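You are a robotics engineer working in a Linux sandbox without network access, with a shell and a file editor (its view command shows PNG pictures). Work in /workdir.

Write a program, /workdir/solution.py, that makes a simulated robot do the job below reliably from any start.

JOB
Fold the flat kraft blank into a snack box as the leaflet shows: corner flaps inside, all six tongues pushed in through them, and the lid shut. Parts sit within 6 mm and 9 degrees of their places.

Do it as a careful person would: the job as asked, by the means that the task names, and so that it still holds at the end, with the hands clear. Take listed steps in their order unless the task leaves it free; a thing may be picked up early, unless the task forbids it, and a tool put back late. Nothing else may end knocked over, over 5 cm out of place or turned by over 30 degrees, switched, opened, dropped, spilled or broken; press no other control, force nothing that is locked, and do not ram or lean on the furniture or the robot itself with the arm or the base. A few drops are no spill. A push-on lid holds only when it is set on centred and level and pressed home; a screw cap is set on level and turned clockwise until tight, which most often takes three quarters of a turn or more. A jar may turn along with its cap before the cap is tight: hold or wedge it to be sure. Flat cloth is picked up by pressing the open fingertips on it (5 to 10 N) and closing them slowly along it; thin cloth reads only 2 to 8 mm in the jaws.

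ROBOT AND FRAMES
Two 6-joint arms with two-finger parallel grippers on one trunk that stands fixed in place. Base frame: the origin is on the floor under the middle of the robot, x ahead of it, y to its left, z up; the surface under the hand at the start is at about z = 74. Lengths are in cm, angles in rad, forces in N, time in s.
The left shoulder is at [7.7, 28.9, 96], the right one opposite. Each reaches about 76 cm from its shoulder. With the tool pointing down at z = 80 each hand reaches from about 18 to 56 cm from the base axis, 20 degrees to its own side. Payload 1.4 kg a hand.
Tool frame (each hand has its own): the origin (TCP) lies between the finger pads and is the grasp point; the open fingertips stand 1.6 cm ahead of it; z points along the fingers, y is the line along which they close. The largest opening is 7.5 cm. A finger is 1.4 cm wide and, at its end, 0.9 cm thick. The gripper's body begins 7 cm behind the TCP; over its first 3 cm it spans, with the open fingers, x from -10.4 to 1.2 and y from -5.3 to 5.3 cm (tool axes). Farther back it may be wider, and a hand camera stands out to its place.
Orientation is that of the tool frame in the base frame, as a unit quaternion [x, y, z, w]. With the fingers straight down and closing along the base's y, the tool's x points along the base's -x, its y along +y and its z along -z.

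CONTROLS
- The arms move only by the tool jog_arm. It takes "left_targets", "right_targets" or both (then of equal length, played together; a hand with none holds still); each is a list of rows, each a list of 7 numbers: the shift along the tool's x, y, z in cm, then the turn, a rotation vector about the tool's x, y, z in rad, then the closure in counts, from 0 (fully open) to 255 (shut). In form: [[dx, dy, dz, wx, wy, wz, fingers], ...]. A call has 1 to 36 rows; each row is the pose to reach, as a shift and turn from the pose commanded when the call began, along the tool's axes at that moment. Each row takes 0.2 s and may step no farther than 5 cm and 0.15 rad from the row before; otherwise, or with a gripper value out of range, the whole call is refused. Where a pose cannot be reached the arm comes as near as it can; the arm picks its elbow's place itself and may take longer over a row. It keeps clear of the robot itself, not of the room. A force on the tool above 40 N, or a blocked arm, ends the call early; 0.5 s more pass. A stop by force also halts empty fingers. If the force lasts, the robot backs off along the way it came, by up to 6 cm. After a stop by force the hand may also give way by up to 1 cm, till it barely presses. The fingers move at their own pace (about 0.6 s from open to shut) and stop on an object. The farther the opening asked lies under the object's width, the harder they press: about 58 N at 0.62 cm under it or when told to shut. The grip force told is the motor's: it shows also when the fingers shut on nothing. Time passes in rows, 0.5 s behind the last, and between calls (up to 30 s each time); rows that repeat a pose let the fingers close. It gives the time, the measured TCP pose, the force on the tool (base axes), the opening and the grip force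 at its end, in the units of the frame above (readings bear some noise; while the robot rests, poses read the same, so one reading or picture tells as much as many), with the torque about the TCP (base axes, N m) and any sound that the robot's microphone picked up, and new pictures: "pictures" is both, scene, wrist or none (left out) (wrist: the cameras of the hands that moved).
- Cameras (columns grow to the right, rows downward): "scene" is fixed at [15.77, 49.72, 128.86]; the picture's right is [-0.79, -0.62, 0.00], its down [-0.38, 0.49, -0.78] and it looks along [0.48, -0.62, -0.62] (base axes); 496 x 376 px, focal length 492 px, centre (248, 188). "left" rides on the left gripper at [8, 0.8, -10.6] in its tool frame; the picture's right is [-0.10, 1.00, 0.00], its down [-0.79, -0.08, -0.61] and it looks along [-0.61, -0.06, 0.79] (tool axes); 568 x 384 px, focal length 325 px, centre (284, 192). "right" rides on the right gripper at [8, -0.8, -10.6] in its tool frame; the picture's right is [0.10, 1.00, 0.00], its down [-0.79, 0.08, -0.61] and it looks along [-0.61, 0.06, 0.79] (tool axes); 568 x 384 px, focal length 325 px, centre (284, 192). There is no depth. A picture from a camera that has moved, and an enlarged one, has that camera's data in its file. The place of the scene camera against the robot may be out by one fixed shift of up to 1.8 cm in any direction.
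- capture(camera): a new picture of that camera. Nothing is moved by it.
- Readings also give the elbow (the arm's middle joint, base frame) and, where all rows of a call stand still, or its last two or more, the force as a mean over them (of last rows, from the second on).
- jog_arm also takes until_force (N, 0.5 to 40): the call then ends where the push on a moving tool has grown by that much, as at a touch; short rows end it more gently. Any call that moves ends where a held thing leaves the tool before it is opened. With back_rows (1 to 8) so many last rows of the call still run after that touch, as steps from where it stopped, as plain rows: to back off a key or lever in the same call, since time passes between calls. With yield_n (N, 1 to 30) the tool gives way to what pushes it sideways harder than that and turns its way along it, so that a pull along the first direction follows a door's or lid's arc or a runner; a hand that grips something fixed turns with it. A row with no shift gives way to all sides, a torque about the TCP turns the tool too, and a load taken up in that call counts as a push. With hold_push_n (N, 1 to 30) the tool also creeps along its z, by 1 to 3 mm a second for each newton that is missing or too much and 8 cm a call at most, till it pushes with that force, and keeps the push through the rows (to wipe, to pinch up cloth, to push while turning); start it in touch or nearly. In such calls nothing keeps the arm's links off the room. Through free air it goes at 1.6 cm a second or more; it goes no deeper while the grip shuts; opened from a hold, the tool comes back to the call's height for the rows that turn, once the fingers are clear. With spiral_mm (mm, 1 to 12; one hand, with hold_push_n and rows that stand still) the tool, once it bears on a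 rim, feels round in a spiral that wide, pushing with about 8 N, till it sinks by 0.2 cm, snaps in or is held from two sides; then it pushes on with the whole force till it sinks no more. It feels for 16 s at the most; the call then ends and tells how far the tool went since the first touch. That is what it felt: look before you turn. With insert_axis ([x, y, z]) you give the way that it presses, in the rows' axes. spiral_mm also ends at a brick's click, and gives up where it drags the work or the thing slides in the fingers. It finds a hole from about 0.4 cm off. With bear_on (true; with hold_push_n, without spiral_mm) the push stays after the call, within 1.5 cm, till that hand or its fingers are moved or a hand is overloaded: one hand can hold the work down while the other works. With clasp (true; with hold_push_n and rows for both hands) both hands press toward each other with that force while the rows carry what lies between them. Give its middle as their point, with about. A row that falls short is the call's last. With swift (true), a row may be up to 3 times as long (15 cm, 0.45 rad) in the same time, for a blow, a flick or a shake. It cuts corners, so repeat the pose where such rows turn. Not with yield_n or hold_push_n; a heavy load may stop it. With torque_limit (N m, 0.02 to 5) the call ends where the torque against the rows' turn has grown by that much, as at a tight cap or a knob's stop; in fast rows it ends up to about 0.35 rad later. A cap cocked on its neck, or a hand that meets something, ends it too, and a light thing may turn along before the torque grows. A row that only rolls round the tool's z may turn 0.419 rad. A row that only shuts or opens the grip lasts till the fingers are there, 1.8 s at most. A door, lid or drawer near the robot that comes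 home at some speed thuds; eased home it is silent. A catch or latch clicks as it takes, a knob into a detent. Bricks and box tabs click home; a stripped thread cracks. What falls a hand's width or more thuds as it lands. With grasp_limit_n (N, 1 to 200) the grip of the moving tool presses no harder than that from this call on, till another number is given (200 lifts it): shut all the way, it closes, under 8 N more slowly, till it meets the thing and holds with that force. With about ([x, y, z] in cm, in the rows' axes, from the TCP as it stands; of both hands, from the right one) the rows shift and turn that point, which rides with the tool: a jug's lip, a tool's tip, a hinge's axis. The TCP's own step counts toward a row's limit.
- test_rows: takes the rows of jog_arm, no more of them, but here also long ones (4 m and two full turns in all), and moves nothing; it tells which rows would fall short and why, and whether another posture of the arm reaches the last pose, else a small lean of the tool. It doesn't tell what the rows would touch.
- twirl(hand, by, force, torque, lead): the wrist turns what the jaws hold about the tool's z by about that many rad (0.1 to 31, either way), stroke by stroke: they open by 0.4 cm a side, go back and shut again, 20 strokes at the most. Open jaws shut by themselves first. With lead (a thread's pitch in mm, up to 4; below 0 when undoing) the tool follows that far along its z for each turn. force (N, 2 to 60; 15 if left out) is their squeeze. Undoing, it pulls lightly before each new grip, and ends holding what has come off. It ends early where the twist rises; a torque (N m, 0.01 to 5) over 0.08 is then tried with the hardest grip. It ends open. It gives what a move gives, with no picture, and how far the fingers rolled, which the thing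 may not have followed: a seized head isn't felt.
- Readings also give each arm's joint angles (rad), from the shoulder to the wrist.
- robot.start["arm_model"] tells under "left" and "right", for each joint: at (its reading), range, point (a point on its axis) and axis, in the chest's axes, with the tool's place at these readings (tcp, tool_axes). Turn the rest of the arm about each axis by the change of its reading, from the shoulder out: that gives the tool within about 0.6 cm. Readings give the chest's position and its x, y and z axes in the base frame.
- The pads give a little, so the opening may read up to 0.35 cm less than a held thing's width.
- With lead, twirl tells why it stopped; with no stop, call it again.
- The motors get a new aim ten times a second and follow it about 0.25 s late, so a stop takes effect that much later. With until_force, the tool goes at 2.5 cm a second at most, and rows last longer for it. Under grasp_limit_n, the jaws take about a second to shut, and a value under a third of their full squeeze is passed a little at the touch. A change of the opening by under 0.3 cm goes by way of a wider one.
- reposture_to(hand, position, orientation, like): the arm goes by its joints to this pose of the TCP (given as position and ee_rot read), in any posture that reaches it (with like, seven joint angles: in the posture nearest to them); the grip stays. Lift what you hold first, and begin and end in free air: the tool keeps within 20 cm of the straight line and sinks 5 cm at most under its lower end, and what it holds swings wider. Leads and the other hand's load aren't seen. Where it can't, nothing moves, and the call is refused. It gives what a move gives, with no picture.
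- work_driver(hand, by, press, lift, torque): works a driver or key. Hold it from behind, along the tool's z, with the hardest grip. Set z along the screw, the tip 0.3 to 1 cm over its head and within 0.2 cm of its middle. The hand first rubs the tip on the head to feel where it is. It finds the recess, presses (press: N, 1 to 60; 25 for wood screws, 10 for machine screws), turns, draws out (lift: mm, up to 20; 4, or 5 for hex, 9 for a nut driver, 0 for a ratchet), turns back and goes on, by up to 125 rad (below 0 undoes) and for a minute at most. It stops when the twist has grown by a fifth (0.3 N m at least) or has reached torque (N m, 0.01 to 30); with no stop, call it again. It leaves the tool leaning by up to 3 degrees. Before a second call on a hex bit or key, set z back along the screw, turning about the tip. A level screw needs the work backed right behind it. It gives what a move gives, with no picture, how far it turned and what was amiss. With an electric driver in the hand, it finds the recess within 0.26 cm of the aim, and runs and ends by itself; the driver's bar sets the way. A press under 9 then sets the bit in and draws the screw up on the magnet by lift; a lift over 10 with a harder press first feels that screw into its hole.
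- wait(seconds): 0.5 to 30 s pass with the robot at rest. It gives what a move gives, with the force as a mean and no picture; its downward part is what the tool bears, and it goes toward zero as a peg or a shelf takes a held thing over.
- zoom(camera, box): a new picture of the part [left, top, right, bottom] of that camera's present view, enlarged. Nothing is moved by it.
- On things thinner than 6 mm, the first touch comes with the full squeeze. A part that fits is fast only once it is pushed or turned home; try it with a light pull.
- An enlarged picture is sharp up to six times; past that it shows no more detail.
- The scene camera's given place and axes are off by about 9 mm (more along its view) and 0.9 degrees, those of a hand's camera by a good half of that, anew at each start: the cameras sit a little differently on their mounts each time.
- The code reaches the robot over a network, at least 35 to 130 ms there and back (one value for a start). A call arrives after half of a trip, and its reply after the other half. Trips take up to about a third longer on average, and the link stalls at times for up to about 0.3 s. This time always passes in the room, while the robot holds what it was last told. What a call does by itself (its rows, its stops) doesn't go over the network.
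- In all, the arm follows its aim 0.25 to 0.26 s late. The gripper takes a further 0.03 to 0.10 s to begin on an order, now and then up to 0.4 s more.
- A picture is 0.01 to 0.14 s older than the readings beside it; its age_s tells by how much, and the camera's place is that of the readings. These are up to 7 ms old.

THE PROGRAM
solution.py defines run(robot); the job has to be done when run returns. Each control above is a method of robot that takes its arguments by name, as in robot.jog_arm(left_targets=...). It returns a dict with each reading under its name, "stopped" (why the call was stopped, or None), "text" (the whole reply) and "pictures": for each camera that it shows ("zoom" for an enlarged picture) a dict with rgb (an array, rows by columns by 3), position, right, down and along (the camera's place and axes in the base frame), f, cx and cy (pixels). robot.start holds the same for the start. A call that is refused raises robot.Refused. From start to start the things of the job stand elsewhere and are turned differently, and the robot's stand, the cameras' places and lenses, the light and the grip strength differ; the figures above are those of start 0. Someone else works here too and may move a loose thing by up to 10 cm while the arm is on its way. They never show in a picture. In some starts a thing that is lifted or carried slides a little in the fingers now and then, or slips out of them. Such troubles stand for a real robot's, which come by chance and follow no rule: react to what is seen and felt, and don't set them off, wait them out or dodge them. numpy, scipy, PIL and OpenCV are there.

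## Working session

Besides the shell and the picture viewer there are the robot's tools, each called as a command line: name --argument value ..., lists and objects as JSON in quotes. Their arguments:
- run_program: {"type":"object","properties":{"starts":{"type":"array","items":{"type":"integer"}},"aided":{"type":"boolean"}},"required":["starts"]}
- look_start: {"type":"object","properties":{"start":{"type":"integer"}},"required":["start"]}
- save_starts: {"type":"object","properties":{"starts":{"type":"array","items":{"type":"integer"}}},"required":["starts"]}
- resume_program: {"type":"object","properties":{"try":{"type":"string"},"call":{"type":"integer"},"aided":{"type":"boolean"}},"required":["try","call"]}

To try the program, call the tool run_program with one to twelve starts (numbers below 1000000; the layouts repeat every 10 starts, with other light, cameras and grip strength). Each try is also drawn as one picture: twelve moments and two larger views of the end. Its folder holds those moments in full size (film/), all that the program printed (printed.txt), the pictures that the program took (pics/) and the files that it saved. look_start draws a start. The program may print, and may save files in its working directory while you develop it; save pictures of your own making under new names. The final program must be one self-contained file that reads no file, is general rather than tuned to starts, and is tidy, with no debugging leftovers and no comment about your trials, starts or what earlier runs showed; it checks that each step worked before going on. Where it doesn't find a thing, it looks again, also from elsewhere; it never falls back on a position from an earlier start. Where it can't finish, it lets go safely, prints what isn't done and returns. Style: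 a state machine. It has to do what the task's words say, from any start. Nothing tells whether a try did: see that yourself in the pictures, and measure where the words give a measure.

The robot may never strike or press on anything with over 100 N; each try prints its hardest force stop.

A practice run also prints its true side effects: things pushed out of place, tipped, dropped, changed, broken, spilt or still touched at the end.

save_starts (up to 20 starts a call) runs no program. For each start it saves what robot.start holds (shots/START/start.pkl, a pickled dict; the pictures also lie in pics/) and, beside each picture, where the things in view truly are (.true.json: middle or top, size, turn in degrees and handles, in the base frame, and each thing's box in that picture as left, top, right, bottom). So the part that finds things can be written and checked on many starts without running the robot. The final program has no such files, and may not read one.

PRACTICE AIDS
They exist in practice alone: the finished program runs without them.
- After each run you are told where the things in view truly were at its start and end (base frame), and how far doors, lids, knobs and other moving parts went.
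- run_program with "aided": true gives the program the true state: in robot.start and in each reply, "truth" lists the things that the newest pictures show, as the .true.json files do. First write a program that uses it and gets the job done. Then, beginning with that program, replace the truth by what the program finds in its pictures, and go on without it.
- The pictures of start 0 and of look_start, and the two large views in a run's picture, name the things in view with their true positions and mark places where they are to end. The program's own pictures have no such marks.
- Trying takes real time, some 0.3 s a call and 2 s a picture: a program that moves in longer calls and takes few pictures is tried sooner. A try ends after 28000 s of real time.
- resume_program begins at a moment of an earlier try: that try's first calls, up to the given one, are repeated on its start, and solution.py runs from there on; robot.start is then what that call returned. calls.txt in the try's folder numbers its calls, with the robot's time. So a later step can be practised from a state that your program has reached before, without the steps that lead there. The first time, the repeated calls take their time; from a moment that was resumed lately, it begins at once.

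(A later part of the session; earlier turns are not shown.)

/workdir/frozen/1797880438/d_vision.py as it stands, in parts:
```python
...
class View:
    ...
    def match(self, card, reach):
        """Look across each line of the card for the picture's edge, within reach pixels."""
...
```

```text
truly, at the start (base frame, cm): kraft snack box middle [50.4, -12.8, 74.0], turned 2.0 degrees; kraft snack box left lid skirt middle [40.8, 4.8, 74.3], turned to 12.0 degrees (shut 90.0, open 0.0); kraft snack box left lid tongue middle [40.3, 8.6, 74.4], turned to -0.0 degrees (shut 36.0, open 0.0); kraft snack box left back tongue middle [38.7, -9.3, 75.0], turned to -0.0 degrees (shut 65.0, open 0.0); kraft snack box left back corner flap middle [41.6, -4.6, 74.0], turned to 0.0 degrees (shut 90.0, open 0.0); kraft snack box left lid corner flap middle [40.3, 12.1, 74.3], turned to -0.0 degrees (shut 90.0, open 0.0); kraft snack box left front tongue middle [39.0, -17.1, 75.0], turned to -0.0 degrees (shut 65.0, open 0.0); kraft snack box left front corner flap middle [41.1, -21.7, 74.7], turned to -0.0 degrees (shut 90.0, open 0.0); kraft snack box left wall middle [40.5, -13.1, 74.7], turned to 12.0 degrees (shut 90.0, open 0.0); kraft snack box lid middle [49.7, 5.2, 74.0], turned to -0.0 degrees (shut 90.0, open 0.0); kraft snack box back wall middle [50.0, -3.9, 74.0], turned to -0.0 degrees (shut 90.0, open 0.0); large gold collar middle [48.5, -35.0, 75.7], turned -90.0 degrees; kraft snack box lid lip middle [49.4, 12.5, 74.4], turned to 12.0 degrees (shut 90.0, open 0.0); kraft snack box front wall middle [50.7, -21.5, 74.7], turned to 12.0 degrees (shut 90.0, open 0.0); kraft snack box right lid skirt middle [58.6, 5.5, 74.3], turned to 12.0 degrees (shut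 90.0, open 0.0); kraft snack box right back corner flap middle [58.5, -3.9, 74.0], turned to 0.0 degrees (shut 90.0, open 0.0)
truly, at the end (base frame, cm): large gold collar middle [48.5, -35.0, 75.7], turned -90.0 degrees; kraft tape roll middle [59.5, 29.5, 75.8], turned -90.0 degrees; tape dispenser middle [62.4, 46.0, 78.5], turned -90.0 degrees; small gold collar middle [66.0, -37.5, 75.5], turned -90.0 degrees; wide hub middle [71.5, 32.0, 79.9], turned -90.0 degrees
truly, parts that move: kraft snack box left lid skirt turns from 90 (shut) to 0 (open) degrees: 12 at the start, 12 to 12 on the way, 12 at the end; kraft snack box left lid tongue turns from 36 (shut) to 0 (open) degrees: -0 at the start, -0 to -0 on the way, -0 at the end; kraft snack box left back tongue turns from 65 (shut) to 0 (open) degrees: -0 at the start, -0 to 86.4 on the way, 62.1 at the end; kraft snack box left back corner flap turns from 90 (shut) to 0 (open) degrees: 0 at the start, 0 to 147.9 on the way, 86.1 at the end; kraft snack box left lid corner flap turns from 90 (shut) to 0 (open) degrees: -0 at the start, -0 to -0 on the way, -0 at the end; kraft snack box left front tongue turns from 65 (shut) to 0 (open) degrees: -0 at the start, -0 to 89.9 on the way, 65.8 at the end; kraft snack box left front corner flap turns from 90 (shut) to 0 (open) degrees: -0 at the start, -0 to 151.4 on the way, 88.1 at the end; kraft snack box left wall turns from 90 (shut) to 0 (open) degrees: 12 at the start, 12 to 136.2 on the way, 62.9 at the end

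start 26: the program ran to its end; ended at 1848 s after 979 calls; force stops 0; side effects: none; picture: runs/073_start26/film.png
truly, at the start (base frame, cm): kraft snack box middle [52.7, -11.2, 74.0], turned 24.0 degrees; kraft snack box left lid corner flap middle [34.0, 8.1, 74.3], turned to -0.0 degrees (shut 90.0, open 0.0); kraft snack box left lid tongue middle [35.4, 4.8, 74.4], turned to -0.0 degrees (shut 36.0, open 0.0); kraft snack box left lid skirt middle [37.2, 1.5, 74.3], turned to 12.0 degrees (shut 90.0, open 0.0); kraft snack box left front tongue middle [43.7, -19.5, 75.0], turned to -0.0 degrees (shut 65.0, open 0.0); kraft snack box lid lip middle [42.3, 11.9, 74.4], turned to 12.0 degrees (shut 90.0, open 0.0); kraft snack box left back tongue middle [40.5, -12.4, 75.0], turned to -0.0 degrees (shut 65.0, open 0.0); kraft snack box left wall middle [43.7, -15.2, 74.7], turned to 12.0 degrees (shut 90.0, open 0.0); kraft snack box lid middle [45.3, 5.2, 74.0], turned to -0.0 degrees (shut 90.0, open 0.0); kraft snack box left back corner flap middle [41.5, -6.9, 74.0], turned to 0.0 degrees (shut 90.0, open 0.0); kraft snack box left front corner flap middle [47.4, -23.0, 74.7], turned to -0.0 degrees (shut 90.0, open 0.0); large gold collar middle [48.5, -35.0, 75.7], turned -90.0 degrees; kraft snack box back wall middle [49.0, -3.1, 74.0], turned to -0.0 degrees (shut 90.0, open 0.0); kraft snack box right lid corner flap middle [50.6, 15.6, 74.3], turned to -0.0 degrees (shut 90.0, open 0.0); kraft snack box right lid tongue middle [52.2, 12.4, 74.4], turned to -0.0 degrees (shut 36.0, open 0.0); kraft snack box right lid skirt middle [53.5, 8.9, 74.3], turned to 12.0 degrees (shut 90.0, open 0.0)
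truly, at the end (base frame, cm): kraft snack box right lid corner flap middle [42.1, 4.6, 78.8], turned to 92.0 degrees (shut 90.0, open 0.0); kraft snack box back wall middle [44.0, -7.8, 77.3], turned to 88.9 degrees (shut 90.0, open 0.0); kraft snack box right lid tongue middle [41.9, 4.0, 78.6], turned to 36.9 degrees (shut 36.0, open 0.0); large gold collar middle [48.5, -35.0, 75.7], turned -90.0 degrees; kraft snack box right back corner flap middle [38.7, -3.2, 76.9], turned to 89.3 degrees (shut 90.0, open 0.0); kraft snack box right lid skirt middle [39.9, 0.8, 79.0], turned to 90.0 degrees (shut 90.0, open 0.0); kraft snack box right wall middle [40.5, 0.5, 77.1], turned to 89.4 degrees (shut 90.0, open 0.0); kraft snack box lid middle [46.6, -2.6, 80.4], turned to 91.4 degrees (shut 90.0, open 0.0); kraft snack box lid lip middle [49.4, 2.7, 78.9], turned to 83.4 degrees (shut 90.0, open 0.0); kraft snack box front wall middle [49.3, 2.5, 77.2], turned to 88.8 degrees (shut 90.0, open 0.0); kraft snack box left lid skirt middle [53.5, -6.2, 79.0], turned to 82.7 degrees (shut 90.0, open 0.0); kraft tape roll middle [59.5, 29.5, 75.8], turned -90.0 degrees; kraft snack box left wall middle [52.7, -5.8, 77.1], turned to 89.9 degrees (shut 90.0, open 0.0); kraft snack box left lid tongue middle [55.0, -2.7, 78.5], turned to 35.1 degrees (shut 36.0, open 0.0); kraft snack box left lid corner flap middle [55.1, -2.1, 78.8], turned to 92.6 degrees (shut 90.0, open 0.0); tower base middle [49.5, -54.5, 75.7], turned -90.0 degrees
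truly, parts that move: kraft snack box left lid corner flap turns from 90 (shut) to 0 (open) degrees: -0 at the start, -0 to 162.4 on the way, 92.6 at the end; kraft snack box left lid tongue turns from 36 (shut) to 0 (open) degrees: -0 at the start, -0 to 74.8 on the way, 35.1 at the end; kraft snack box left lid skirt turns from 90 (shut) to 0 (open) degrees: 12 at the start, 12 to 147 on the way, 82.7 at the end; kraft snack box left front tongue turns from 65 (shut) to 0 (open) degrees: -0 at the start, -0 to 85.6 on the way, 61.9 at the end; kraft snack box lid lip turns from 90 (shut) to 0 (open) degrees: 12 at the start, 0 to 91.6 on the way, 83.4 at the end; kraft snack box left back tongue turns from 65 (shut) to 0 (open) degrees: -0 at the start, -0 to 83.4 on the way, 55.2 at the end; kraft snack box left wall turns from 90 (shut) to 0 (open) degrees: 12 at the start, 12 to 137.9 on the way, 89.9 at the end; kraft snack box lid turns from 90 (shut) to 0 (open) degrees: -0 at the start, -10 to 91.4 on the way, 91.4 at the end

start 27: the program ran to its end; ended at 1042 s after 637 calls; force stops 0; side effects: none; picture: runs/073_start27/film.png
truly, at the start (base frame, cm): kraft snack box middle [44.6, -4.2, 74.0], turned -1.0 degrees; kraft snack box left front corner flap middle [34.7, -12.6, 74.7], turned to -0.0 degrees (shut 90.0, open 0.0); kraft snack box left back corner flap middle [36.3, 4.5, 74.0], turned to 0.0 degrees (shut 90.0, open 0.0); kraft snack box left lid skirt middle [36.1, 13.9, 74.3], turned to 12.0 degrees (shut 90.0, open 0.0); kraft snack box left back tongue middle [33.1, 0.0, 75.0], turned to -0.0 degrees (shut 65.0, open 0.0); kraft snack box left front tongue middle [32.9, -7.8, 75.0], turned to -0.0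 degrees (shut 65.0, open 0.0); kraft snack box front wall middle [44.3, -13.0, 74.7], turned to 11.8 degrees (shut 90.0, open 0.0); kraft snack box left lid tongue middle [35.9, 17.7, 74.4], turned to -0.0 degrees (shut 36.0, open 0.0); kraft snack box left wall middle [34.7, -4.0, 74.7], turned to 11.9 degrees (shut 90.0, open 0.0); kraft snack box back wall middle [44.8, 4.7, 74.0], turned to -0.0 degrees (shut 90.0, open 0.0); kraft snack box left lid corner flap middle [36.1, 21.2, 74.3], turned to -0.0 degrees (shut 90.0, open 0.0); kraft snack box lid middle [45.0, 13.7, 74.0], turned to -0.0 degrees (shut 90.0, open 0.0); large gold collar middle [43.5, -30.0, 75.7], turned -90.0 degrees; kraft snack box lid lip middle [45.2, 21.0, 74.4], turned to 12.0 degrees (shut 90.0, open 0.0); kraft snack box right front corner flap middle [54.0, -13.1, 74.7], turned to -0.0 degrees (shut 90.0, open 0.0); kraft snack box right back corner flap middle [53.2, 4.0, 74.0], turned to 0.0 degrees (shut 90.0, open 0.0)
truly, at the end (base frame, cm): kraft snack box middle [49.0, 0.6, 74.0], turned 90.0 degrees; large gold collar middle [43.5, -30.0, 75.7], turned -90.0 degrees; kraft snack box right back tongue middle [45.0, 9.2, 78.9], turned to 62.4 degrees (shut 65.0, open 0.0); kraft snack box right lid skirt middle [31.0, 9.4, 74.4], turned to 12.0 degrees (shut 90.0, open 0.0); kraft snack box right lid tongue middle [27.2, 9.7, 74.4], turned to -0.0 degrees (shut 36.0, open 0.0); kraft snack box left lid skirt middle [31.1, -8.5, 74.4], turned to 12.0 degrees (shut 90.0, open 0.0); kraft snack box right back corner flap middle [40.5, 7.4, 75.7], turned to 87.1 degrees (shut 90.0, open 0.0); kraft snack box left lid tongue middle [27.4, -8.8, 74.4], turned to -0.0 degrees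 (shut 36.0, open 0.0); kraft snack box right lid corner flap middle [23.7, 9.5, 74.3], turned to -0.0 degrees (shut 90.0, open 0.0); kraft snack box left back tongue middle [45.1, -7.1, 79.1], turned to 57.2 degrees (shut 65.0, open 0.0); kraft snack box left back corner flap middle [40.6, -6.4, 75.7], turned to 84.0 degrees (shut 90.0, open 0.0); kraft snack box left lid corner flap middle [23.8, -8.7, 74.3], turned to -0.1 degrees (shut 90.0, open 0.0); kraft snack box right wall middle [48.9, 8.9, 76.7], turned to 62.5 degrees (shut 90.0, open 0.0); kraft snack box right front tongue middle [52.8, 9.3, 78.9], turned to 62.4 degrees (shut 65.0, open 0.0); kraft snack box left wall middle [49.0, -7.1, 77.0], turned to 74.6 degrees (shut 90.0, open 0.0); kraft tape roll middle [54.5, 34.5, 75.8], turned -90.0 degrees
truly, parts that move: kraft snack box left front corner flap turns from 90 (shut) to 0 (open) degrees: -0 at the start, -0.1 to 149.1 on the way, 87.4 at the end; kraft snack box left back corner flap turns from 90 (shut) to 0 (open) degrees: 0 at the start, 0 to 152.3 on the way, 84 at the end; kraft snack box left lid skirt turns from 90 (shut) to 0 (open) degrees: 12 at the start, 12 to 12 on the way, 12 at the end; kraft snack box left back tongue turns from 65 (shut) to 0 (open) degrees: -0 at the start, -0 to 103.4 on the way, 57.2 at the end; kraft snack box left front tongue turns from 65 (shut) to 0 (open) degrees: -0 at the start, -0 to 97 on the way, 64.8 at the end; kraft snack box front wall turns from 90 (shut) to 0 (open) degrees: 11.8 at the start, 0.2 to 49.8 on the way, 9.6 at the end; kraft snack box left lid tongue turns from 36 (shut) to 0 (open) degrees: -0 at the start, -0 to -0 on the way, -0 at the end; kraft snack box left wall turns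 from 90 (shut) to 0 (open) degrees: 11.9 at the start, 11.8 to 137.8 on the way, 74.6 at the end

start 28: the program ran to its end; ended at 1655 s after 957 calls; force stops 0; side effects: none; picture: runs/073_start28/film.png
truly, at the start (base frame, cm): kraft snack box middle [51.2, -1.0, 74.0], turned 6.0 degrees; kraft snack box left lid skirt middle [40.5, 16.0, 74.3], turned to 12.0 degrees (shut 90.0, open 0.0); kraft snack box left lid tongue middle [39.9, 19.7, 74.4], turned to -0.0 degrees (shut 36.0, open 0.0); kraft snack box left front corner flap middle [42.4, -10.5, 74.7], turned to -0.0 degrees (shut 90.0, open 0.0); kraft snack box left back tongue middle [39.3, 1.8, 75.0], turned to -0.0 degrees (shut 65.0, open 0.0); kraft snack box left back corner flap middle [42.0, 6.6, 74.0], turned to 0.0 degrees (shut 90.0, open 0.0); large gold collar middle [48.5, -25.0, 75.7], turned -90.0 degrees; kraft snack box left front tongue middle [40.1, -6.0, 75.0], turned to -0.0 degrees (shut 65.0, open 0.0); kraft snack box left lid corner flap middle [39.7, 23.3, 74.3], turned to -0.0 degrees (shut 90.0, open 0.0); kraft snack box left wall middle [41.4, -2.0, 74.7], turned to 12.0 degrees (shut 90.0, open 0.0); kraft snack box lid middle [49.5, 16.9, 74.0], turned to -0.0 degrees (shut 90.0, open 0.0); kraft snack box back wall middle [50.3, 7.9, 74.0], turned to -0.0 degrees (shut 90.0, open 0.0); kraft snack box front wall middle [52.0, -9.7, 74.7], turned to 12.0 degrees (shut 90.0, open 0.0); kraft snack box lid lip middle [48.7, 24.1, 74.4], turned to 12.0 degrees (shut 90.0, open 0.0); kraft snack box right lid skirt middle [58.4, 17.7, 74.3], turned to 12.0 degrees (shut 90.0, open 0.0); kraft snack box right back corner flap middle [58.8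, 8.3, 74.0], turned to 0.0 degrees (shut 90.0, open 0.0)
truly, at the end (base frame, cm): kraft snack box middle [49.2, 5.9, 74.2], turned 84.0 degrees; kraft snack box right lid skirt middle [32.4, 16.8, 73.9], turned to 12.1 degrees (shut 90.0, open 0.0); kraft snack box right back tongue middle [46.3, 14.6, 79.3], turned to 65.2 degrees (shut 65.0, open 0.0); kraft snack box right lid tongue middle [28.7, 17.5, 73.6], turned to -0.0 degrees (shut 36.0, open 0.0); kraft snack box right back corner flap middle [41.5, 13.7, 75.9], turned to 86.4 degrees (shut 90.0, open 0.0); large gold collar middle [48.5, -25.0, 75.7], turned -90.0 degrees; kraft snack box right lid corner flap middle [25.2, 17.8, 73.1], turned to -0.1 degrees (shut 90.0, open 0.0); kraft snack box right wall middle [50.1, 14.0, 77.0], turned to 66.0 degrees (shut 90.0, open 0.0); kraft snack box lid middle [31.4, 7.9, 73.5], turned to -6.7 degrees (shut 90.0, open 0.0); kraft snack box back wall middle [40.4, 6.9, 74.2], turned to 0.0 degrees (shut 90.0, open 0.0); kraft snack box right front tongue middle [54.0, 13.8, 79.2], turned to 57.2 degrees (shut 65.0, open 0.0); kraft snack box lid lip middle [24.1, 8.8, 73.0], turned to 12.1 degrees (shut 90.0, open 0.0); kraft snack box left back tongue middle [44.4, -2.4, 78.9], turned to 59.8 degrees (shut 65.0, open 0.0); kraft snack box left lid skirt middle [30.4, -1.0, 73.7], turned to 12.1 degrees (shut 90.0, open 0.0); kraft snack box left back corner flap middle [40.0, 0.0, 75.8], turned to 85.6 degrees (shut 90.0, open 0.0); kraft snack box left lid tongue middle [26.6, -0.8, 73.3], turned to -0.0 degrees (shut 36.0, open 0.0)
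truly, parts that move: kraft snack box left lid skirt turns from 90 (shut) to 0 (open) degrees: 12 at the start, 12 to 12.1 on the way, 12.1 at the end; kraft snack box left lid tongue turns from 36 (shut) to 0 (open) degrees: -0 at the start, -0 to -0 on the way, -0 at the end; kraft snack box left front corner flap turns from 90 (shut) to 0 (open) degrees: -0 at the start, -0 to 153 on the way, 87.8 at the end; kraft snack box left back tongue turns from 65 (shut) to 0 (open) degrees: -0 at the start, -0 to 118.3 on the way, 59.8 at the end; kraft snack box left back corner flap turns from 90 (shut) to 0 (open) degrees: 0 at the start, 0 to 149.6 on the way, 85.6 at the end; kraft snack box left front tongue turns from 65 (shut) to 0 (open) degrees: -0 at the start, -0 to 82.5 on the way, 65.8 at the end; kraft snack box left lid corner flap turns from 90 (shut) to 0 (open) degrees: -0 at the start, -0.1 to -0 on the way, -0.1 at the end; kraft snack box left wall turns from 90 (shut) to 0 (open) degrees: 12 at the start, 12 to 137.5 on the way, 61.9 at the end

start 29: the program ran to its end; ended at 2883 s after 1547 calls; force stops 1, the hardest at 43 N; side effects: none; picture: runs/073_start29/film.png
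truly, at the start (base frame, cm): kraft snack box middle [45.8, -3.4, 74.0], turned -21.0 degrees; large gold collar middle [43.5, -25.0, 75.7], turned -90.0 degrees; kraft snack box front wall middle [42.6, -11.6, 74.7], turned to 12.0 degrees (shut 90.0, open 0.0); kraft snack box left front corner flap middle [33.7, -7.9, 74.7], turned to -0.0 degrees (shut 90.0, open 0.0); kraft snack box left back tongue middle [36.4, 4.5, 75.0], turned to -0.0 degrees (shut 65.0, open 0.0); kraft snack box left front tongue middle [33.6, -2.8, 75.0], turned to -0.0 degrees (shut 65.0, open 0.0); kraft snack box left back corner flap middle [41.0, 7.6, 74.0], turned to 0.0 degrees (shut 90.0, open 0.0); kraft snack box left wall middle [36.6, 0.2, 74.7], turned to 12.0 degrees (shut 90.0, open 0.0); kraft snack box right front corner flap middle [51.6, -14.9, 74.7], turned to -0.0 degrees (shut 90.0, open 0.0); kraft snack box left lid skirt middle [44.0, 16.6, 74.3], turned to 12.0 degrees (shut 90.0, open 0.0); kraft snack box left lid tongue middle [45.0, 20.2, 74.4], turned to -0.0 degrees (shut 36.0, open 0.0); kraft snack box right front tongue middle [55.1, -11.2, 75.0], turned to -0.0 degrees (shut 65.0, open 0.0); kraft snack box back wall middle [49.0, 4.9, 74.0], turned to -0.0 degrees (shut 90.0, open 0.0); kraft snack box left lid corner flap middle [46.5, 23.4, 74.3], turned to -0.0 degrees (shut 90.0, open 0.0); kraft snack box right wall middle [54.9, -7.0, 74.7], turned to 12.0 degrees (shut 90.0, open 0.0); tower base middle [44.5, -44.5, 75.7], turned -90.0 degrees
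truly, at the end (base frame, cm): kraft snack box middle [57.5, 5.6, 79.7], turned 92.0 degrees; large gold collar middle [43.5, -25.0, 75.7], turned -90.0 degrees; kraft snack box right lid corner flap middle [37.6, 11.7, 75.8], turned to 103.6 degrees (shut 90.0, open 0.0); kraft snack box right lid tongue middle [41.0, 12.6, 75.8], turned to 1.1 degrees (shut 36.0, open 0.0); kraft snack box right lid skirt middle [44.7, 12.7, 75.5], turned to 82.9 degrees (shut 90.0, open 0.0); kraft snack box right front tongue middle [52.2, 11.7, 83.8], turned to 59.6 degrees (shut 65.0, open 0.0); kraft snack box right front corner flap middle [54.2, 12.2, 82.8], turned to 90.0 degrees (shut 90.0, open 0.0); kraft snack box lid lip middle [37.7, 4.7, 74.2], turned to 5.3 degrees (shut 90.0, open 0.0); kraft snack box left lid corner flap middle [38.2, -2.9, 75.9], turned to 83.5 degrees (shut 90.0, open 0.0); kraft snack box right wall middle [54.2, 12.4, 79.8], turned to 89.1 degrees (shut 90.0, open 0.0); kraft snack box right back tongue middle [52.0, 11.7, 76.0], turned to 58.4 degrees (shut 65.0, open 0.0); kraft snack box left lid tongue middle [41.6, -2.9, 75.8], turned to -0.0 degrees (shut 36.0, open 0.0); kraft snack box lid middle [45.0, 5.0, 74.0], turned to -0.0 degrees (shut 90.0, open 0.0); tower base middle [44.5, -44.5, 75.7], turned -90.0 degrees; kraft snack box right back corner flap middle [54.2, 12.2, 75.7], turned to 89.3 degrees (shut 90.0, open 0.0); kraft snack box left lid skirt middle [45.4, -2.7, 75.5], turned to 83.4 degrees (shut 90.0, open 0.0)
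truly, parts that move: kraft snack box front wall turns from 90 (shut) to 0 (open) degrees: 12 at the start, 0.3 to 91.1 on the way, 88.1 at the end; kraft snack box left front corner flap turns from 90 (shut) to 0 (open) degrees: -0 at the start, -0.3 to 151.4 on the way, 89.4 at the end; kraft snack box left back tongue turns from 65 (shut) to 0 (open) degrees: -0 at the start, -0 to 89.4 on the way, 67.4 at the end; kraft snack box left front tongue turns from 65 (shut) to 0 (open) degrees: -0 at the start, -0 to 65 on the way, 65 at the end; kraft snack box left back corner flap turns from 90 (shut) to 0 (open) degrees: 0 at the start, 0 to 149.8 on the way, 89.1 at the end; kraft snack box left wall turns from 90 (shut) to 0 (open) degrees: 12 at the start, 11.7 to 139.3 on the way, 86.7 at the end; kraft snack box right front corner flap turns from 90 (shut) to 0 (open) degrees: -0 at the start, -0 to 152.7 on the way, 90 at the end; kraft snack box left lid skirt turns from 90 (shut) to 0 (open) degrees: 12 at the start, 11.9 to 145.6 on the way, 83.4 at the end
```

```bash
cd /workdir; cat > dev/st.sh <<'E'
#!/bin/bash
# short state list with troubles
for d in /workdir/runs/$1*; do echo -n "$(basename $d): "; grep "^STATE\|^TROUBLE\|^FINAL\|^Not done\|Error" $d/log.txt | sed -e 's/^STATE \([0-9]*\) /\1:/;s/ t=.*//;s/set_corner_flap //;s/bend_tongues wall/bt/;s/lean_wall wall/lean/;s/look_again /LA/;s/set_skirt //;s/set_lid_flap //;s/push_lid_tongue //;s/frontflap/ff/;s/backflap/bf/;s/^TROUBLE [0-9]* \(.\{0,50\}\).*< \(.*\)/!\1<\2/;s/^\(FINAL [A-Z]*\).*/\1/;s/, and the steps.*//' | tr '\n' ' ' | tr -s ' ' | cut -c1-${W:-900}; echo; done
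E
chmod +x dev/st.sh; dev/st.sh 073
```

```text
073_start20: 0:find 1:calibrate 77:place 102:ffL 130:ffR 157:bfL 185:bfR 211:bfR 238:btR 314:leanR 335:btL 407:btL 445:btL 483:btL 523:btL 561:btL 595:btL Not done: bend tongues wallL FINAL BAD 

073_start21: 0:find 1:calibrate 79:place 104:ffL 132:ffR !a move ended early: stopped in row 9 (right hand):<set_upright fold pin press play 142:LA 151:ffR !a move ended early: stopped in row 9 (right hand):<set_upright fold pin press play 161:LA 171:ffR !a move ended early: stopped in row 9 (right hand):<set_upright fold pin press play 181:LA 189:place 214:ffR !a move ended early: stopped in row 9 (right hand):<set_upright fold pin press play 224:LA 232:ffR !a move ended early: stopped in row 9 (right hand):<set_upright fold pin press play 242:LA 250:ffR !a move ended early: stopped in row 9 (right hand):<set_upright fold pin press play 260:LA 269:place 294:ffR !a move ended early: stopped in row 9 (right hand):<set_upright fold pin press play 304:LA Not done: set corner flap ffR FINAL BAD 

073_start22: 0:find 1:calibrate 76:place 100:ffL 127:ffR 155:bfL 181:bfR 209:btR 281:leanR 302:btL 372:btL 406:btL 444:btL 483:btL 519:btL 572:btL Not done: bend tongues wallL FINAL BAD 

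073_start23: 0:find 1:calibrate 75:place 101:place 126:ffL 153:ffR 182:bfL 210:bfL 239:bfR 267:btR 341:leanR 362:btL 433:btL 490:btL 530:roll_up 569:shut_wall wallR 589:slide_out 608:skirtR 635:skirtL 664:lidflapR 690:lidflapL 718:skirtL 745:skirtL 766:skirtL 793:skirtL 814:lidflapL 842:lidflapL 863:lidflapL 890:lidflapL 912:lidflapL 939:lidflapL Not done: set lid flap lidflapL FINAL BAD 

073_start24: 0:find 1:calibrate 75:place 99:ffL 127:ffR 155:bfL 182:bfR 209:btR 278:leanR 299:btL 373:leanL 394:roll_up !the card is not to be seen <roll_up push_wall survey 436:LA !the card is not to be seen <LAsurvey 448:LA !the card is not to be seen <LAsurvey 463:LA !the left hand has no way to reach the card <LAsurvey look_at choose 472:LA !the left hand has no way to reach the card <LAsurvey look_at choose 481:LA !the left hand has no way to reach the card <LAsurvey look_at choose 490:LA !the left hand has no way to reach the card <LAsurvey look_at choose 499:LA !the left hand has no way to reach the card <LAsurvey look_at choose Not done: look again FINAL BAD 

073_start25: 0:find 1:calibrate 78:place 101:ffL 127:ffR 154:bfL 181:bfR 208:btR 284:leanR 305:btL 379:leanL 400:roll_up !the card is not to be seen <roll_up push_wall survey 443:LA !the card is not to be seen <LAsurvey 457:LA !the card is not to be seen <LAsurvey 472:LA !the card is not to be seen <LAsurvey 487:LA !the card is not to be seen <LAsurvey 503:LA !the right hand has no way to reach the card <LAsurvey look_at choose 515:LA !the right hand has no way to reach the card <LAsurvey look_at choose 527:LA !the right hand has no way to reach the card <LAsurvey look_at choose Not done: look again FINAL BAD 

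073_start26: 0:find 1:calibrate 77:place 100:ffL 126:ffR 153:bfL 181:bfL 207:bfR 233:bfR 261:btR 330:leanR 351:btL 422:btL 458:btL 505:btL 542:btL 578:leanL 599:roll_up 638:shut_wall wallR 659:slide_out 678:skirtR 707:skirtL 734:lidflapR 760:lidflapR 788:lidflapL 816:lidtongueR 860:lidtongueL 904:stand_up 919:shut_lid 935:press_lip FINAL BAD 

073_start27: 0:find 1:calibrate 77:place 102:place 127:ffL 154:ffR 180:bfL 208:bfR 235:btR 307:leanR 328:btL 402:btL 441:btL 479:btL 518:btL 558:btL 596:btL Not done: bend tongues wallL FINAL BAD 

073_start28: 0:find 1:calibrate 77:place 104:place 129:ffL 156:ffR 184:bfL 211:bfR 238:bfR 265:btR 335:btR 372:btR 408:btR 442:btR 479:btR 517:leanR 538:btL !a move ended early: stopped in row 10 (right hand)<bend_tongues crease follow move play 593:LA 601:btL 638:leanL 659:roll_up 701:roll_up 743:roll_up 785:roll_up 828:roll_up 870:roll_up 912:roll_up Not done: roll up FINAL BAD 

073_start29: 0:find 1:calibrate 79:place !a move ended early: time_s: 143.8 left_position: [<place drag follow move play 97:LA 105:place !a move ended early: time_s: 184.5 left_position: [<place drag pin follow move play 115:LA !a move ended early: time_s: 194.0 left_position: [<LAsurvey park go play 120:LA 133:place 157:place 181:ffL 209:ffR 237:ffR 266:bfL 301:bfL 329:bfR 359:btR 434:leanR 456:btL 543:btL 583:btL 623:btL 663:btL 702:btL 741:btL 779:leanL 800:roll_up 840:shut_wall wallR 861:slide_out 882:skirtR 910:skirtL 938:skirtL 966:lidflapR 1010:lidflapR 1038:lidflapR 1065:lidflapL 1093:lidtongueR !the card is not where it was <poke sight 1119:LA 1127:lidtongueR !the card is not where it was <poke sight 1152:LA 1161:slide_out 1180:lidtongueR 1225:lidflapL !a call was refused: row 2 steps farther than a row<set_upright fold follow move play call 1248:LA 1256:skirtR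 !a move ended early: stopped i
```

```bash
cd /workdir; cat > /tmp/tg.py <<'E'
import re,glob,sys
for d in sorted(glob.glob('runs/'+sys.argv[1]+'*')):
    cur={};rows=[];last={}
    for l in open(d+'/log.txt'):
        m=re.match(r'\s+sight \((\d+), (\d+)\) \[(.*)\] ([\d.]+)',l)
        if m: cur={'w0':m[4],'err':m[3]}
        m=re.match(r'\s+(entered|gripped|swept|back|opened|ruled) wall.=(\S+) (\w+tongue.)=(\S+)\s+gap=(\S+) off=\[(.*)\]',l)
        if m:
            f=lambda v:'%3.0f'%float(v) if v!='?' else '  ?'
            cur[m[1]]=f'{f(m[2])}/{f(m[4])}'; cur['n']=m[3]
            if m[1] in('swept','gripped'): cur[m[1]]+=f' g{float(m[5]):.2f}'
            if m[1]=='ruled': rows.append(cur); last[m[3]]=cur
        m=re.match(r'\s+GAUGE (\w+) (\S+) (\S+)',l)
        if m and m[1] in last: last[m[1]]['res']=f'{m[3]} ({m[2]})'
    for r in rows: print(d[-2:],r['n'][0]+r['n'][-1],r.get('w0'),*[r.get(k,'-') for k in ('entered','gripped','swept','back','opened','ruled')],'=>',r.get('res'),sep='|')
E
python3 /tmp/tg.py 073 | sort -t'|' -k2,2 -s
```

```text
20|bL|74.0| 74/ -0| 71/ 67 g0.50| 89/ 86 g0.63| 79/ 72| 76/ 68| 74/ 48|=>|62.1 (124.5)
20|bL|73.5| 73/ 62| 69/ 65 g0.46| 89/ 86 g0.61| 76/ 67| 75/ 68| 72/ 43|=>|57.6 (123.5)
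20|bL|71.8| 72/ 58| 72/ 66 g0.47| 89/ 84 g0.60| 78/ 70| 78/ 70| 72/ 45|=>|59.3 (124.5)
20|bL|72.5| 72/ 59| 71/ 64 g0.48| 87/ 81 g0.61| 77/ 65| 77/ 65| 73/ 42|=>|56.3 (124.5)
20|bL|72.6| 73/ 56| 71/ 64 g0.47| 87/ 82 g0.61| 76/ 66| 76/ 66| 73/ 42|=>|56.1 (124.5)
20|bL|72.6| 72/ 56| 70/ 73 g0.46| 90/ 95 g0.65| 80/ 80| 76/ 78| 73/ 46|=>|56.7 (124.5)
20|bL|72.6| 73/ 57| 64/ 60 g0.30| 90/ 98 g0.60| 82/ 90| 77/ 79| 74/ 43|=>|59.5 (125.5)
22|bL|72.2| 72/  1| 69/ 33 g0.64| 93/ 52 g0.76| 82/ 88| 77/ 69| 73/ 53|=>|62.4 (125.5)
22|bL|72.6| 73/ 62| 73/ 66 g0.49| 90/ 83 g0.62| 82/ 73| 79/ 73| 75/ 49|=>|63.0 (127.5)
22|bL|75.0| 75/ 63| 72/ 59 g0.49| 87/ 77 g0.60| 77/ 63| 76/ 63| 72/ 50|=>|63.0 (125.5)
22|bL|72.5| 72/ 63| 71/ 62 g0.50| 88/ 79 g0.63| 78/ 66| 78/ 66| 73/ 46|=>|59.8 (125.5)
22|bL|72.6| 73/ 60| 57/ 46 g0.35| 83/ 53 g0.67| 67/ 68| 67/ 65| 67/ 41|=>|53.6 (121.5)
22|bL|81.6| 82/ 54| 82/ 68 g0.57| 88/ 79 g0.62| 78/ 65| 78/ 65| 74/ 48|=>|60.5 (127.5)
22|bL|74.6| 74/ 60| 78/ 78 g0.56| 92/ 92 g0.65| 83/ 80| 79/ 76| 72/ 52|=>|65.0 (125.5)
23|bL|75.0| 76/  2| 80/ 34 g0.82| 93/ 50 g0.79| 86/ 45| 79/ 24| 74/ 24|=>|23.6 (13.5)
23|bL|74.2| 75/ 24| 68/ 57 g0.44| 90/ 54 g0.70| 82/ 47| 79/ 27| 74/ 27|=>|27.1 (13.5)
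23|bL|73.2| 74/ 27| 74/ 27 g0.85| 86/ 75 g0.63| 78/ 63| 66/ 62| 93/ 67|=>|66.7 (66.5)
24|bL|72.6| 73/  0| 70/ 64 g0.51| 88/ 80 g0.59| 78/ 66| 77/ 66| 75/ 50|=>|62.6 (60.5)
25|bL|74.9| 74/  1| 77/ 29 g0.85| 91/ 86 g0.66| 81/ 73| 78/ 72| 75/ 50|=>|61.9 (64.5)
26|bL|73.9| 75/  1| 73/ 42 g0.59| 89/ 59 g0.66| 78/ 61| 75/ 41| 74/ 41|=>|41.3 (117.5)
26|bL|73.8| 74/ 41| 53/ 38 g0.25| 80/ 54 g0.58| 61/ 49| 63/ 47| 63/ 42|=>|42.5 (45.5)
26|bL|80.9| 81/ 42| 80/ 70 g0.50| 88/ 83 g0.60| 79/ 70| 78/ 69| 75/ 50|=>|64.0 (127.5)
26|bL|75.6| 75/ 64| 74/ 67 g0.51| 87/ 81 g0.61| 76/ 66| 76/ 66| 75/ 41|=>|56.3 (128.5)
26|bL|75.0| 75/ 56| 72/ 63 g0.54| 89/ 63 g0.70| 77/ 83| 77/ 74| 74/ 38|=>|53.1 (57.5)
27|bL|75.5| 75/ -0| 73/ 64 g0.50| 89/ 81 g0.62| 79/ 67| 78/ 67| 75/ 50|=>|62.1 (126.5)
27|bL|74.4| 74/ 62| 71/ 61 g0.49| 86/ 78 g0.59| 76/ 64| 76/ 64| 73/ 46|=>|58.5 (124.5)
27|bL|73.3| 73/ 58| 72/ 58 g0.61| 87/ 84 g0.61| 77/ 69| 76/ 69| 72/ 44|=>|59.2 (123.5)
27|bL|72.1| 72/ 59| 70/ 63 g0.48| 87/ 83 g0.61| 78/ 71| 78/ 71| 75/ 40|=>|53.8 (126.5)
27|bL|74.8| 75/ 54| 68/ 61 g0.43| 88/ 85 g0.63| 78/ 72| 77/ 72| 74/ 41|=>|56.8 (125.5)
27|bL|73.8| 74/ 57| 73/ 83 g0.50| 89/103 g0.63| 84/ 97| 79/ 92| 73/ 41|=>|58.9 (124.5)
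27|bL|73.2| 73/ 59| 72/ 66 g0.48| 87/ 83 g0.60| 76/ 67| 76/ 67| 75/ 41|=>|57.2 (126.5)
28|bL|78.8| 78/106| 75/ 71 g0.65| 80/ 83 g0.57| 71/ 71| 70/ 77| 69/ 40|=>|59.6 (64.5)
29|bL|76.5| 78/  0| 78/ 75 g0.54| 90/ 89 g0.61| 79/ 74| 79/ 74| 79/ 66|=>|71.0 (129.5)
29|bL|78.5| 79/ 71| 81/ 74 g0.56| 89/ 85 g0.62| 80/ 72| 80/ 72| 79/ 59|=>|70.6 (130.5)
29|bL|78.8| 79/ 71| 78/ 66 g0.54| 87/ 79 g0.61| 78/ 68| 78/ 71| 78/ 57|=>|70.2 (129.5)
29|bL|77.7| 78/ 70| 75/ 66 g0.50| 88/ 82 g0.62| 78/ 69| 78/ 70| 78/ 58|=>|69.9 (128.5)
29|bL|77.3| 77/ 70| 77/ 67 g0.50| 88/ 79 g0.60| 77/ 64| 77/ 70| 78/ 58|=>|69.9 (128.5)
29|bL|76.9| 77/ 70| 74/ 65 g0.52| 88/ 81 g0.59| 76/ 66| 76/ 70| 77/ 58|=>|69.9 (128.5)
29|bL|76.4| 77/ 70| 77/ 72 g0.53| 88/ 84 g0.63| 79/ 73| 79/ 73| 78/ 54|=>|66.4 (64.5)
20|bR|73.4| 74/  1| 72/ 44 g0.55| 89/ 79 g0.63| 79/ 65| 78/ 65| 75/ 51|=>|62.3 (62.5)
22|bR|75.1| 74/ -0| 72/ 64 g0.46| 86/ 79 g0.63| 78/ 67| 78/ 67| 76/ 51|=>|62.4 (62.5)
23|bR|76.7| 77/ -0| 76/ 69 g0.51| 89/ 85 g0.65| 80/ 73| 79/ 73| 77/ 51|=>|65.6 (65.5)
24|bR|75.5| 76/ -0| 70/ 72 g0.47| 90/ 98 g0.64| 82/ 90| 77/ 79| 76/ 47|=>|64.2 (65.5)
25|bR|72.7| 73/ -0| 73/ 72 g0.56| 90/ 86 g0.63| 79/ 70| 78/ 70| 76/ 54|=>|67.6 (67.5)
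26|bR|74.4| 75/ -0| 78/ 91 g0.57| 92/104 g0.64| 83/ 93| 78/ 81| 76/ 50|=>|66.9 (67.5)
27|bR|71.6| 72/ -0| 72/ 71 g0.53| 91/ 86 g0.68| 79/ 71| 77/ 71| 74/ 48|=>|62.1 (62.5)
28|bR|70.4| 71/ -0| 72/ 49 g0.57| 90/ 91 g0.60| 80/ 76| 78/ 75| 76/ 48|=>|64.5 (65.5)
29|bR|73.3| 73/ -0| 67/ 62 g0.39| 85/ 80 g0.59| 77/ 68| 74/ 68| 72/ 45|=>|57.7 (60.5)
20|fL|78.5| 79/ -0| 76/ 64 g0.47| 86/ 78 g0.57| 79/ 69| 78/ 69| 74/ 53|=>|62.3 (64.5)
22|fL|79.3| 80/ -0| 78/ 66 g0.51| 88/ 80 g0.64| 78/ 66| 78/ 65| 72/ 55|=>|55.8 (58.5)
23|fL|79.6| 81/ -0| 81/ 46 g0.55| 90/ 56 g0.68| 83/ 49| 81/ 28| 75/ 28|=>|27.7 (20.5)
23|fL|73.6| 74/ 28| 75/ 56 g0.51| 89/ 83 g0.62| 81/ 73| 80/ 72| 75/ 57|=>|65.9 (64.5)
24|fL|79.0| 80/ -0| 78/ 43 g0.58| 88/ 85 g0.60| 80/ 74| 78/ 74| 72/ 55|=>|65.9 (65.5)
25|fL|78.1| 78/ -0| 79/ 76 g0.51| 90/ 90 g0.62| 82/ 78| 78/ 76| 74/ 54|=>|65.6 (66.5)
26|fL|79.7| 80/ -0| 78/ 70 g0.52| 88/ 86 g0.63| 79/ 73| 78/ 73| 73/ 50|=>|63.2 (64.5)
27|fL|79.2| 80/ -0| 79/ 80 g0.54| 88/ 97 g0.60| 80/ 86| 78/ 85| 75/ 48|=>|64.6 (63.5)
28|fL|77.7| 78/ -0| 77/ 49 g0.57| 88/ 82 g0.62| 80/ 72| 77/ 72| 72/ 59|=>|None
29|fL|79.5| 81/ -0| 77/  ? g0.53| 88/  ? g0.61| 79/  ?| 79/  ?| 77/  ?|=>|64.2 (63.5)
20|fR|79.3| 80/ -0| 77/ 64 g0.53| 87/ 77 g0.60| 78/ 66| 78/ 65| 73/ 54|=>|61.3 (62.5)
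22|fR|78.6| 79/ -0| 78/ 85 g0.53| 90/102 g0.60| 82/ 94| 78/ 91| 74/ 46|=>|64.4 (65.5)
23|fR|79.7| 80/ -0| 80/ 55 g0.54| 88/ 96 g0.58| 80/ 87| 78/ 85| 77/ 51|=>|67.3 (67.5)
24|fR|79.8| 80/ -0| 80/ 53 g0.54| 85/ 94 g0.56| 80/ 89| 79/ 86| 76/ 48|=>|64.6 (65.5)
25|fR|79.1| 79/ -0| 78/ 77 g0.50| 86/ 88 g0.55| 78/ 75| 77/ 75| 73/ 57|=>|69.4 (68.5)
26|fR|78.2| 79/ -0| 80/ 85 g0.54| 89/ 99 g0.61| 81/ 90| 78/ 88| 75/ 48|=>|65.4 (66.5)
27|fR|78.5| 79/ -0| 74/ 64 g0.47| 84/ 78 g0.56| 77/ 67| 77/ 67| 72/ 52|=>|62.1 (63.5)
28|fR|80.3| 81/ -0| 63/ 39 g0.23| 83/ 47 g0.61| 76/ 40| 76/ 23| 71/ 23|=>|23.2 (20.5)
28|fR|76.2| 76/ 23| 68/ 39 g0.51| 88/ 52 g0.69| 81/ 46| 78/ 25| 72/ 25|=>|25.0 (27.5)
28|fR|71.6| 72/ 25| 62/ 42 g0.42| 87/ 52 g0.63| 81/ 46| 78/ 26| 71/ 26|=>|26.0 (29.5)
28|fR|70.8| 71/ 26| 60/ 45 g0.37| 83/ 46 g0.62| 78/ 41| 76/ 26| 70/ 26|=>|26.2 (26.5)
28|fR|70.2| 70/ 26| 68/ 27 g0.60| 84/ 76 g0.60| 78/ 68| 77/ 60| 71/ 49|=>|50.6 (52.5)
28|fR|71.3| 71/ 51| 62/ 50 g0.53| 80/ 72 g0.54| 72/ 60| 72/ 60| 69/ 49|=>|56.7 (58.5)
29|fR|79.3| 80/ -0| 80/ 74 g0.52| 85/ 82 g0.60| 75/ 68| 75/ 68| 73/ 45|=>|59.1 (61.5)
```

```bash
cd /workdir; grep -A2 "sight.*\] [0-9]" runs/073_start28/log.txt | grep -v "^--" | cut -c1-110 | head -24; echo; grep -A2 "sight.*\] [0-9]" runs/073_start23/log.txt | grep -v "^--" | cut -c1-110 | head -21; ls runs/073_start28/sight*
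```

```text
   sight (188, 215) [-0.08 -0.06 -0.04] 80.3
   entered wallR=80.9 fronttongueR=-0.0  gap=2.49 off=[ 0.03 -0.03  0.02]
   gripped wallR=63.0 fronttongueR=38.6  gap=0.23 off=[ 0.5   1.3  -0.55]
   sight (271, 316) [-0.35  0.02 -0.02] 70.4
   entered wallR=71.2 backtongueR=-0.0  gap=2.42 off=[0.04 0.02 0.05]
   gripped wallR=72.3 backtongueR=49.2  gap=0.57 off=[ 0.15 -0.04  0.13]
   sight (180, 201) [-0.15  0.14  0.08] 76.2
   entered wallR=76.2 fronttongueR=23.2  gap=2.5 off=[ 0.02 -0.01  0.04]
   gripped wallR=67.6 fronttongueR=38.8  gap=0.51 off=[ 0.23  0.66 -0.07]
   sight (180, 205) [-0.19  0.08  0.05] 71.6
   entered wallR=71.6 fronttongueR=25.0  gap=2.53 off=[-0.01  0.04  0.06]
   gripped wallR=62.3 fronttongueR=41.9  gap=0.42 off=[ 0.32  0.71 -0.17]
   sight (191, 210) [-0.21  0.02  0.07] 70.8
   entered wallR=70.9 fronttongueR=26.0  gap=2.5 off=[ 0.01  0.05 -0.05]
   gripped wallR=60.1 fronttongueR=45.3  gap=0.37 off=[ 0.31  0.73 -0.26]
   sight (181, 209) [-0.2   0.04  0.12] 70.2
   entered wallR=70.0 fronttongueR=26.2  gap=2.51 off=[ 0.   -0.14  0.02]
   gripped wallR=67.5 fronttongueR=26.8  gap=0.6 off=[-0.02  0.01 -0.06]
   sight (181, 204) [-0.22  0.02  0.11] 71.3
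   entered wallR=71.2 fronttongueR=50.6  gap=2.51 off=[ 0.14 -0.14  0.04]
   gripped wallR=61.9 fronttongueR=49.5  gap=0.53 off=[ 0.13  0.49 -0.36]
   sight (155, 183) [-0.13  0.08 -0.01] 77.7
   entered wallL=78.5 fronttongueL=-0.0  gap=2.5 off=[-0.04  0.02 -0.1 ]
   gripped wallL=77.0 fronttongueL=49.2  gap=0.57 off=[ 0.    0.   -0.03]

   sight (147, 163) [-0.21 -0.07 -0.05] 79.7
   entered wallR=79.8 fronttongueR=-0.0  gap=2.5 off=[ 0.02 -0.06  0.04]
   gripped wallR=79.9 fronttongueR=55.4  gap=0.54 off=[ 0.13 -0.04  0.11]
   sight (211, 224) [-0.13  0.09 -0.03] 76.7
   entered wallR=76.7 backtongueR=-0.0  gap=2.48 off=[-0.15  0.02 -0.11]
   gripped wallR=75.8 backtongueR=69.2  gap=0.51 off=[-0.15  0.05 -0.1 ]
   sight (219, 242) [-0.14  0.15 -0.1 ] 79.6
   entered wallL=81.0 fronttongueL=-0.0  gap=2.52 off=[-0.02 -0.03  0.03]
   gripped wallL=80.9 fronttongueL=45.9  gap=0.55 off=[0.12 0.04 0.04]
   sight (252, 284) [-0.34 -0.08  0.13] 75.0
   entered wallL=75.8 backtongueL=1.5  gap=2.51 off=[-0.03  0.03  0.02]
   gripped wallL=80.0 backtongueL=33.5  gap=0.82 off=[0.06 0.16 0.14]
   sight (181, 196) [-0.04 -0.1  -0.03] 73.6
   entered wallL=74.3 fronttongueL=27.7  gap=2.5 off=[-0.    0.03  0.06]
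   gripped wallL=75.3 fronttongueL=55.9  gap=0.51 off=[ 0.02  0.08 -0.02]
   sight (217, 242) [-0.2  -0.11  0.03] 74.2
   entered wallL=74.8 backtongueL=23.6  gap=2.48 off=[0.01 0.   0.03]
   gripped wallL=68.0 backtongueL=56.8  gap=0.44 off=[ 0.36 -0.44 -0.09]
   sight (230, 253) [-0.21 -0.05  0.01] 73.2
   entered wallL=73.6 backtongueL=27.0  gap=2.48 off=[-0.08 -0.   -0.21]
   gripped wallL=73.5 backtongueL=27.0  gap=0.85 off=[-0.08  0.   -0.22]
runs/073_start28/sight_286.png
runs/073_start28/sight_307.png
runs/073_start28/sight_344.png
runs/073_start28/sight_382.png
runs/073_start28/sight_415.png
runs/073_start28/sight_450.png
runs/073_start28/sight_488.png
runs/073_start28/sight_558.png
runs/073_start28/sight_582.png
runs/073_start28/sight_612.png
runs/073_start28/sight_77.png
```

```bash
cd /workdir; ls runs/073_start28/pics/*.png | sed 's/.*\///;s/.png//' | awk -F_ '$1>315 && $1<380' | tr '\n' ' '; cat runs/073_start28/pics/$(ls runs/073_start28/pics | grep json | sed -n 60p) | head -c 600; sed -n '283,312p' runs/073_start28/calls.txt | tr '\n' ';'
```

```text
328_left 331_left 333_left 335_left 337_left 339_left 341_left 349_left 352_left 354_left 356_left 358_left 360_left 362_left 372_left 375_right 377_zoom 379_zoom {"position": [32.99, 18.58, 82.56], "right": [0.0969, 0.693, -0.7144], "down": [0.4461, 0.6115, 0.6535], "along": [0.8898, -0.382, -0.2499], "f": 324.6, "cx": 284.0, "cy": 192.0, "age_s": 0.042}283 538.5 s jog_arm;284 539.3 s jog_arm;285 540.4 s wait;286 540.5 s capture;287 543.2 s jog_arm;288 544.0 s jog_arm;289 544.1 s capture;290 546.4 s jog_arm;291 546.5 s capture;292 549.7 s jog_arm;293 549.9 s capture;294 551.5 s jog_arm;295 551.6 s capture;296 553.2 s jog_arm;297 553.3 s capture;298 556.7 s jog_arm;299 556.8 s capture;300 558.1 s jog_arm;301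 560.1 s jog_arm;302 562.2 s jog_arm;303 563.1 s jog_arm;304 564.4 s jog_arm;305 565.2 s jog_arm;306 566.3 s wait;307 566.4 s capture;308 568.9 s jog_arm;309 569.0 s capture;310 571.2 s jog_arm;311 571.3 s capture;312 575.2 s jog_arm;
```

```bash
cd /workdir; cat > /tmp/m2.py <<'E'
import cv2,numpy as np,sys
ims=[]
for r,ns in (('073_start28',(331,333,335)),('073_start28',(352,354,356))):
    ims.append(np.hstack([cv2.resize(cv2.imread(f'runs/{r}/pics/{n}_left.png')[130:330,160:440],None,fx=1.8,fy=1.8,interpolation=cv2.INTER_CUBIC) for n in ns]))
cv2.imwrite('/tmp/m.png',np.vstack(ims))
E
python3 /tmp/m2.py
```

```text
(no output)
```

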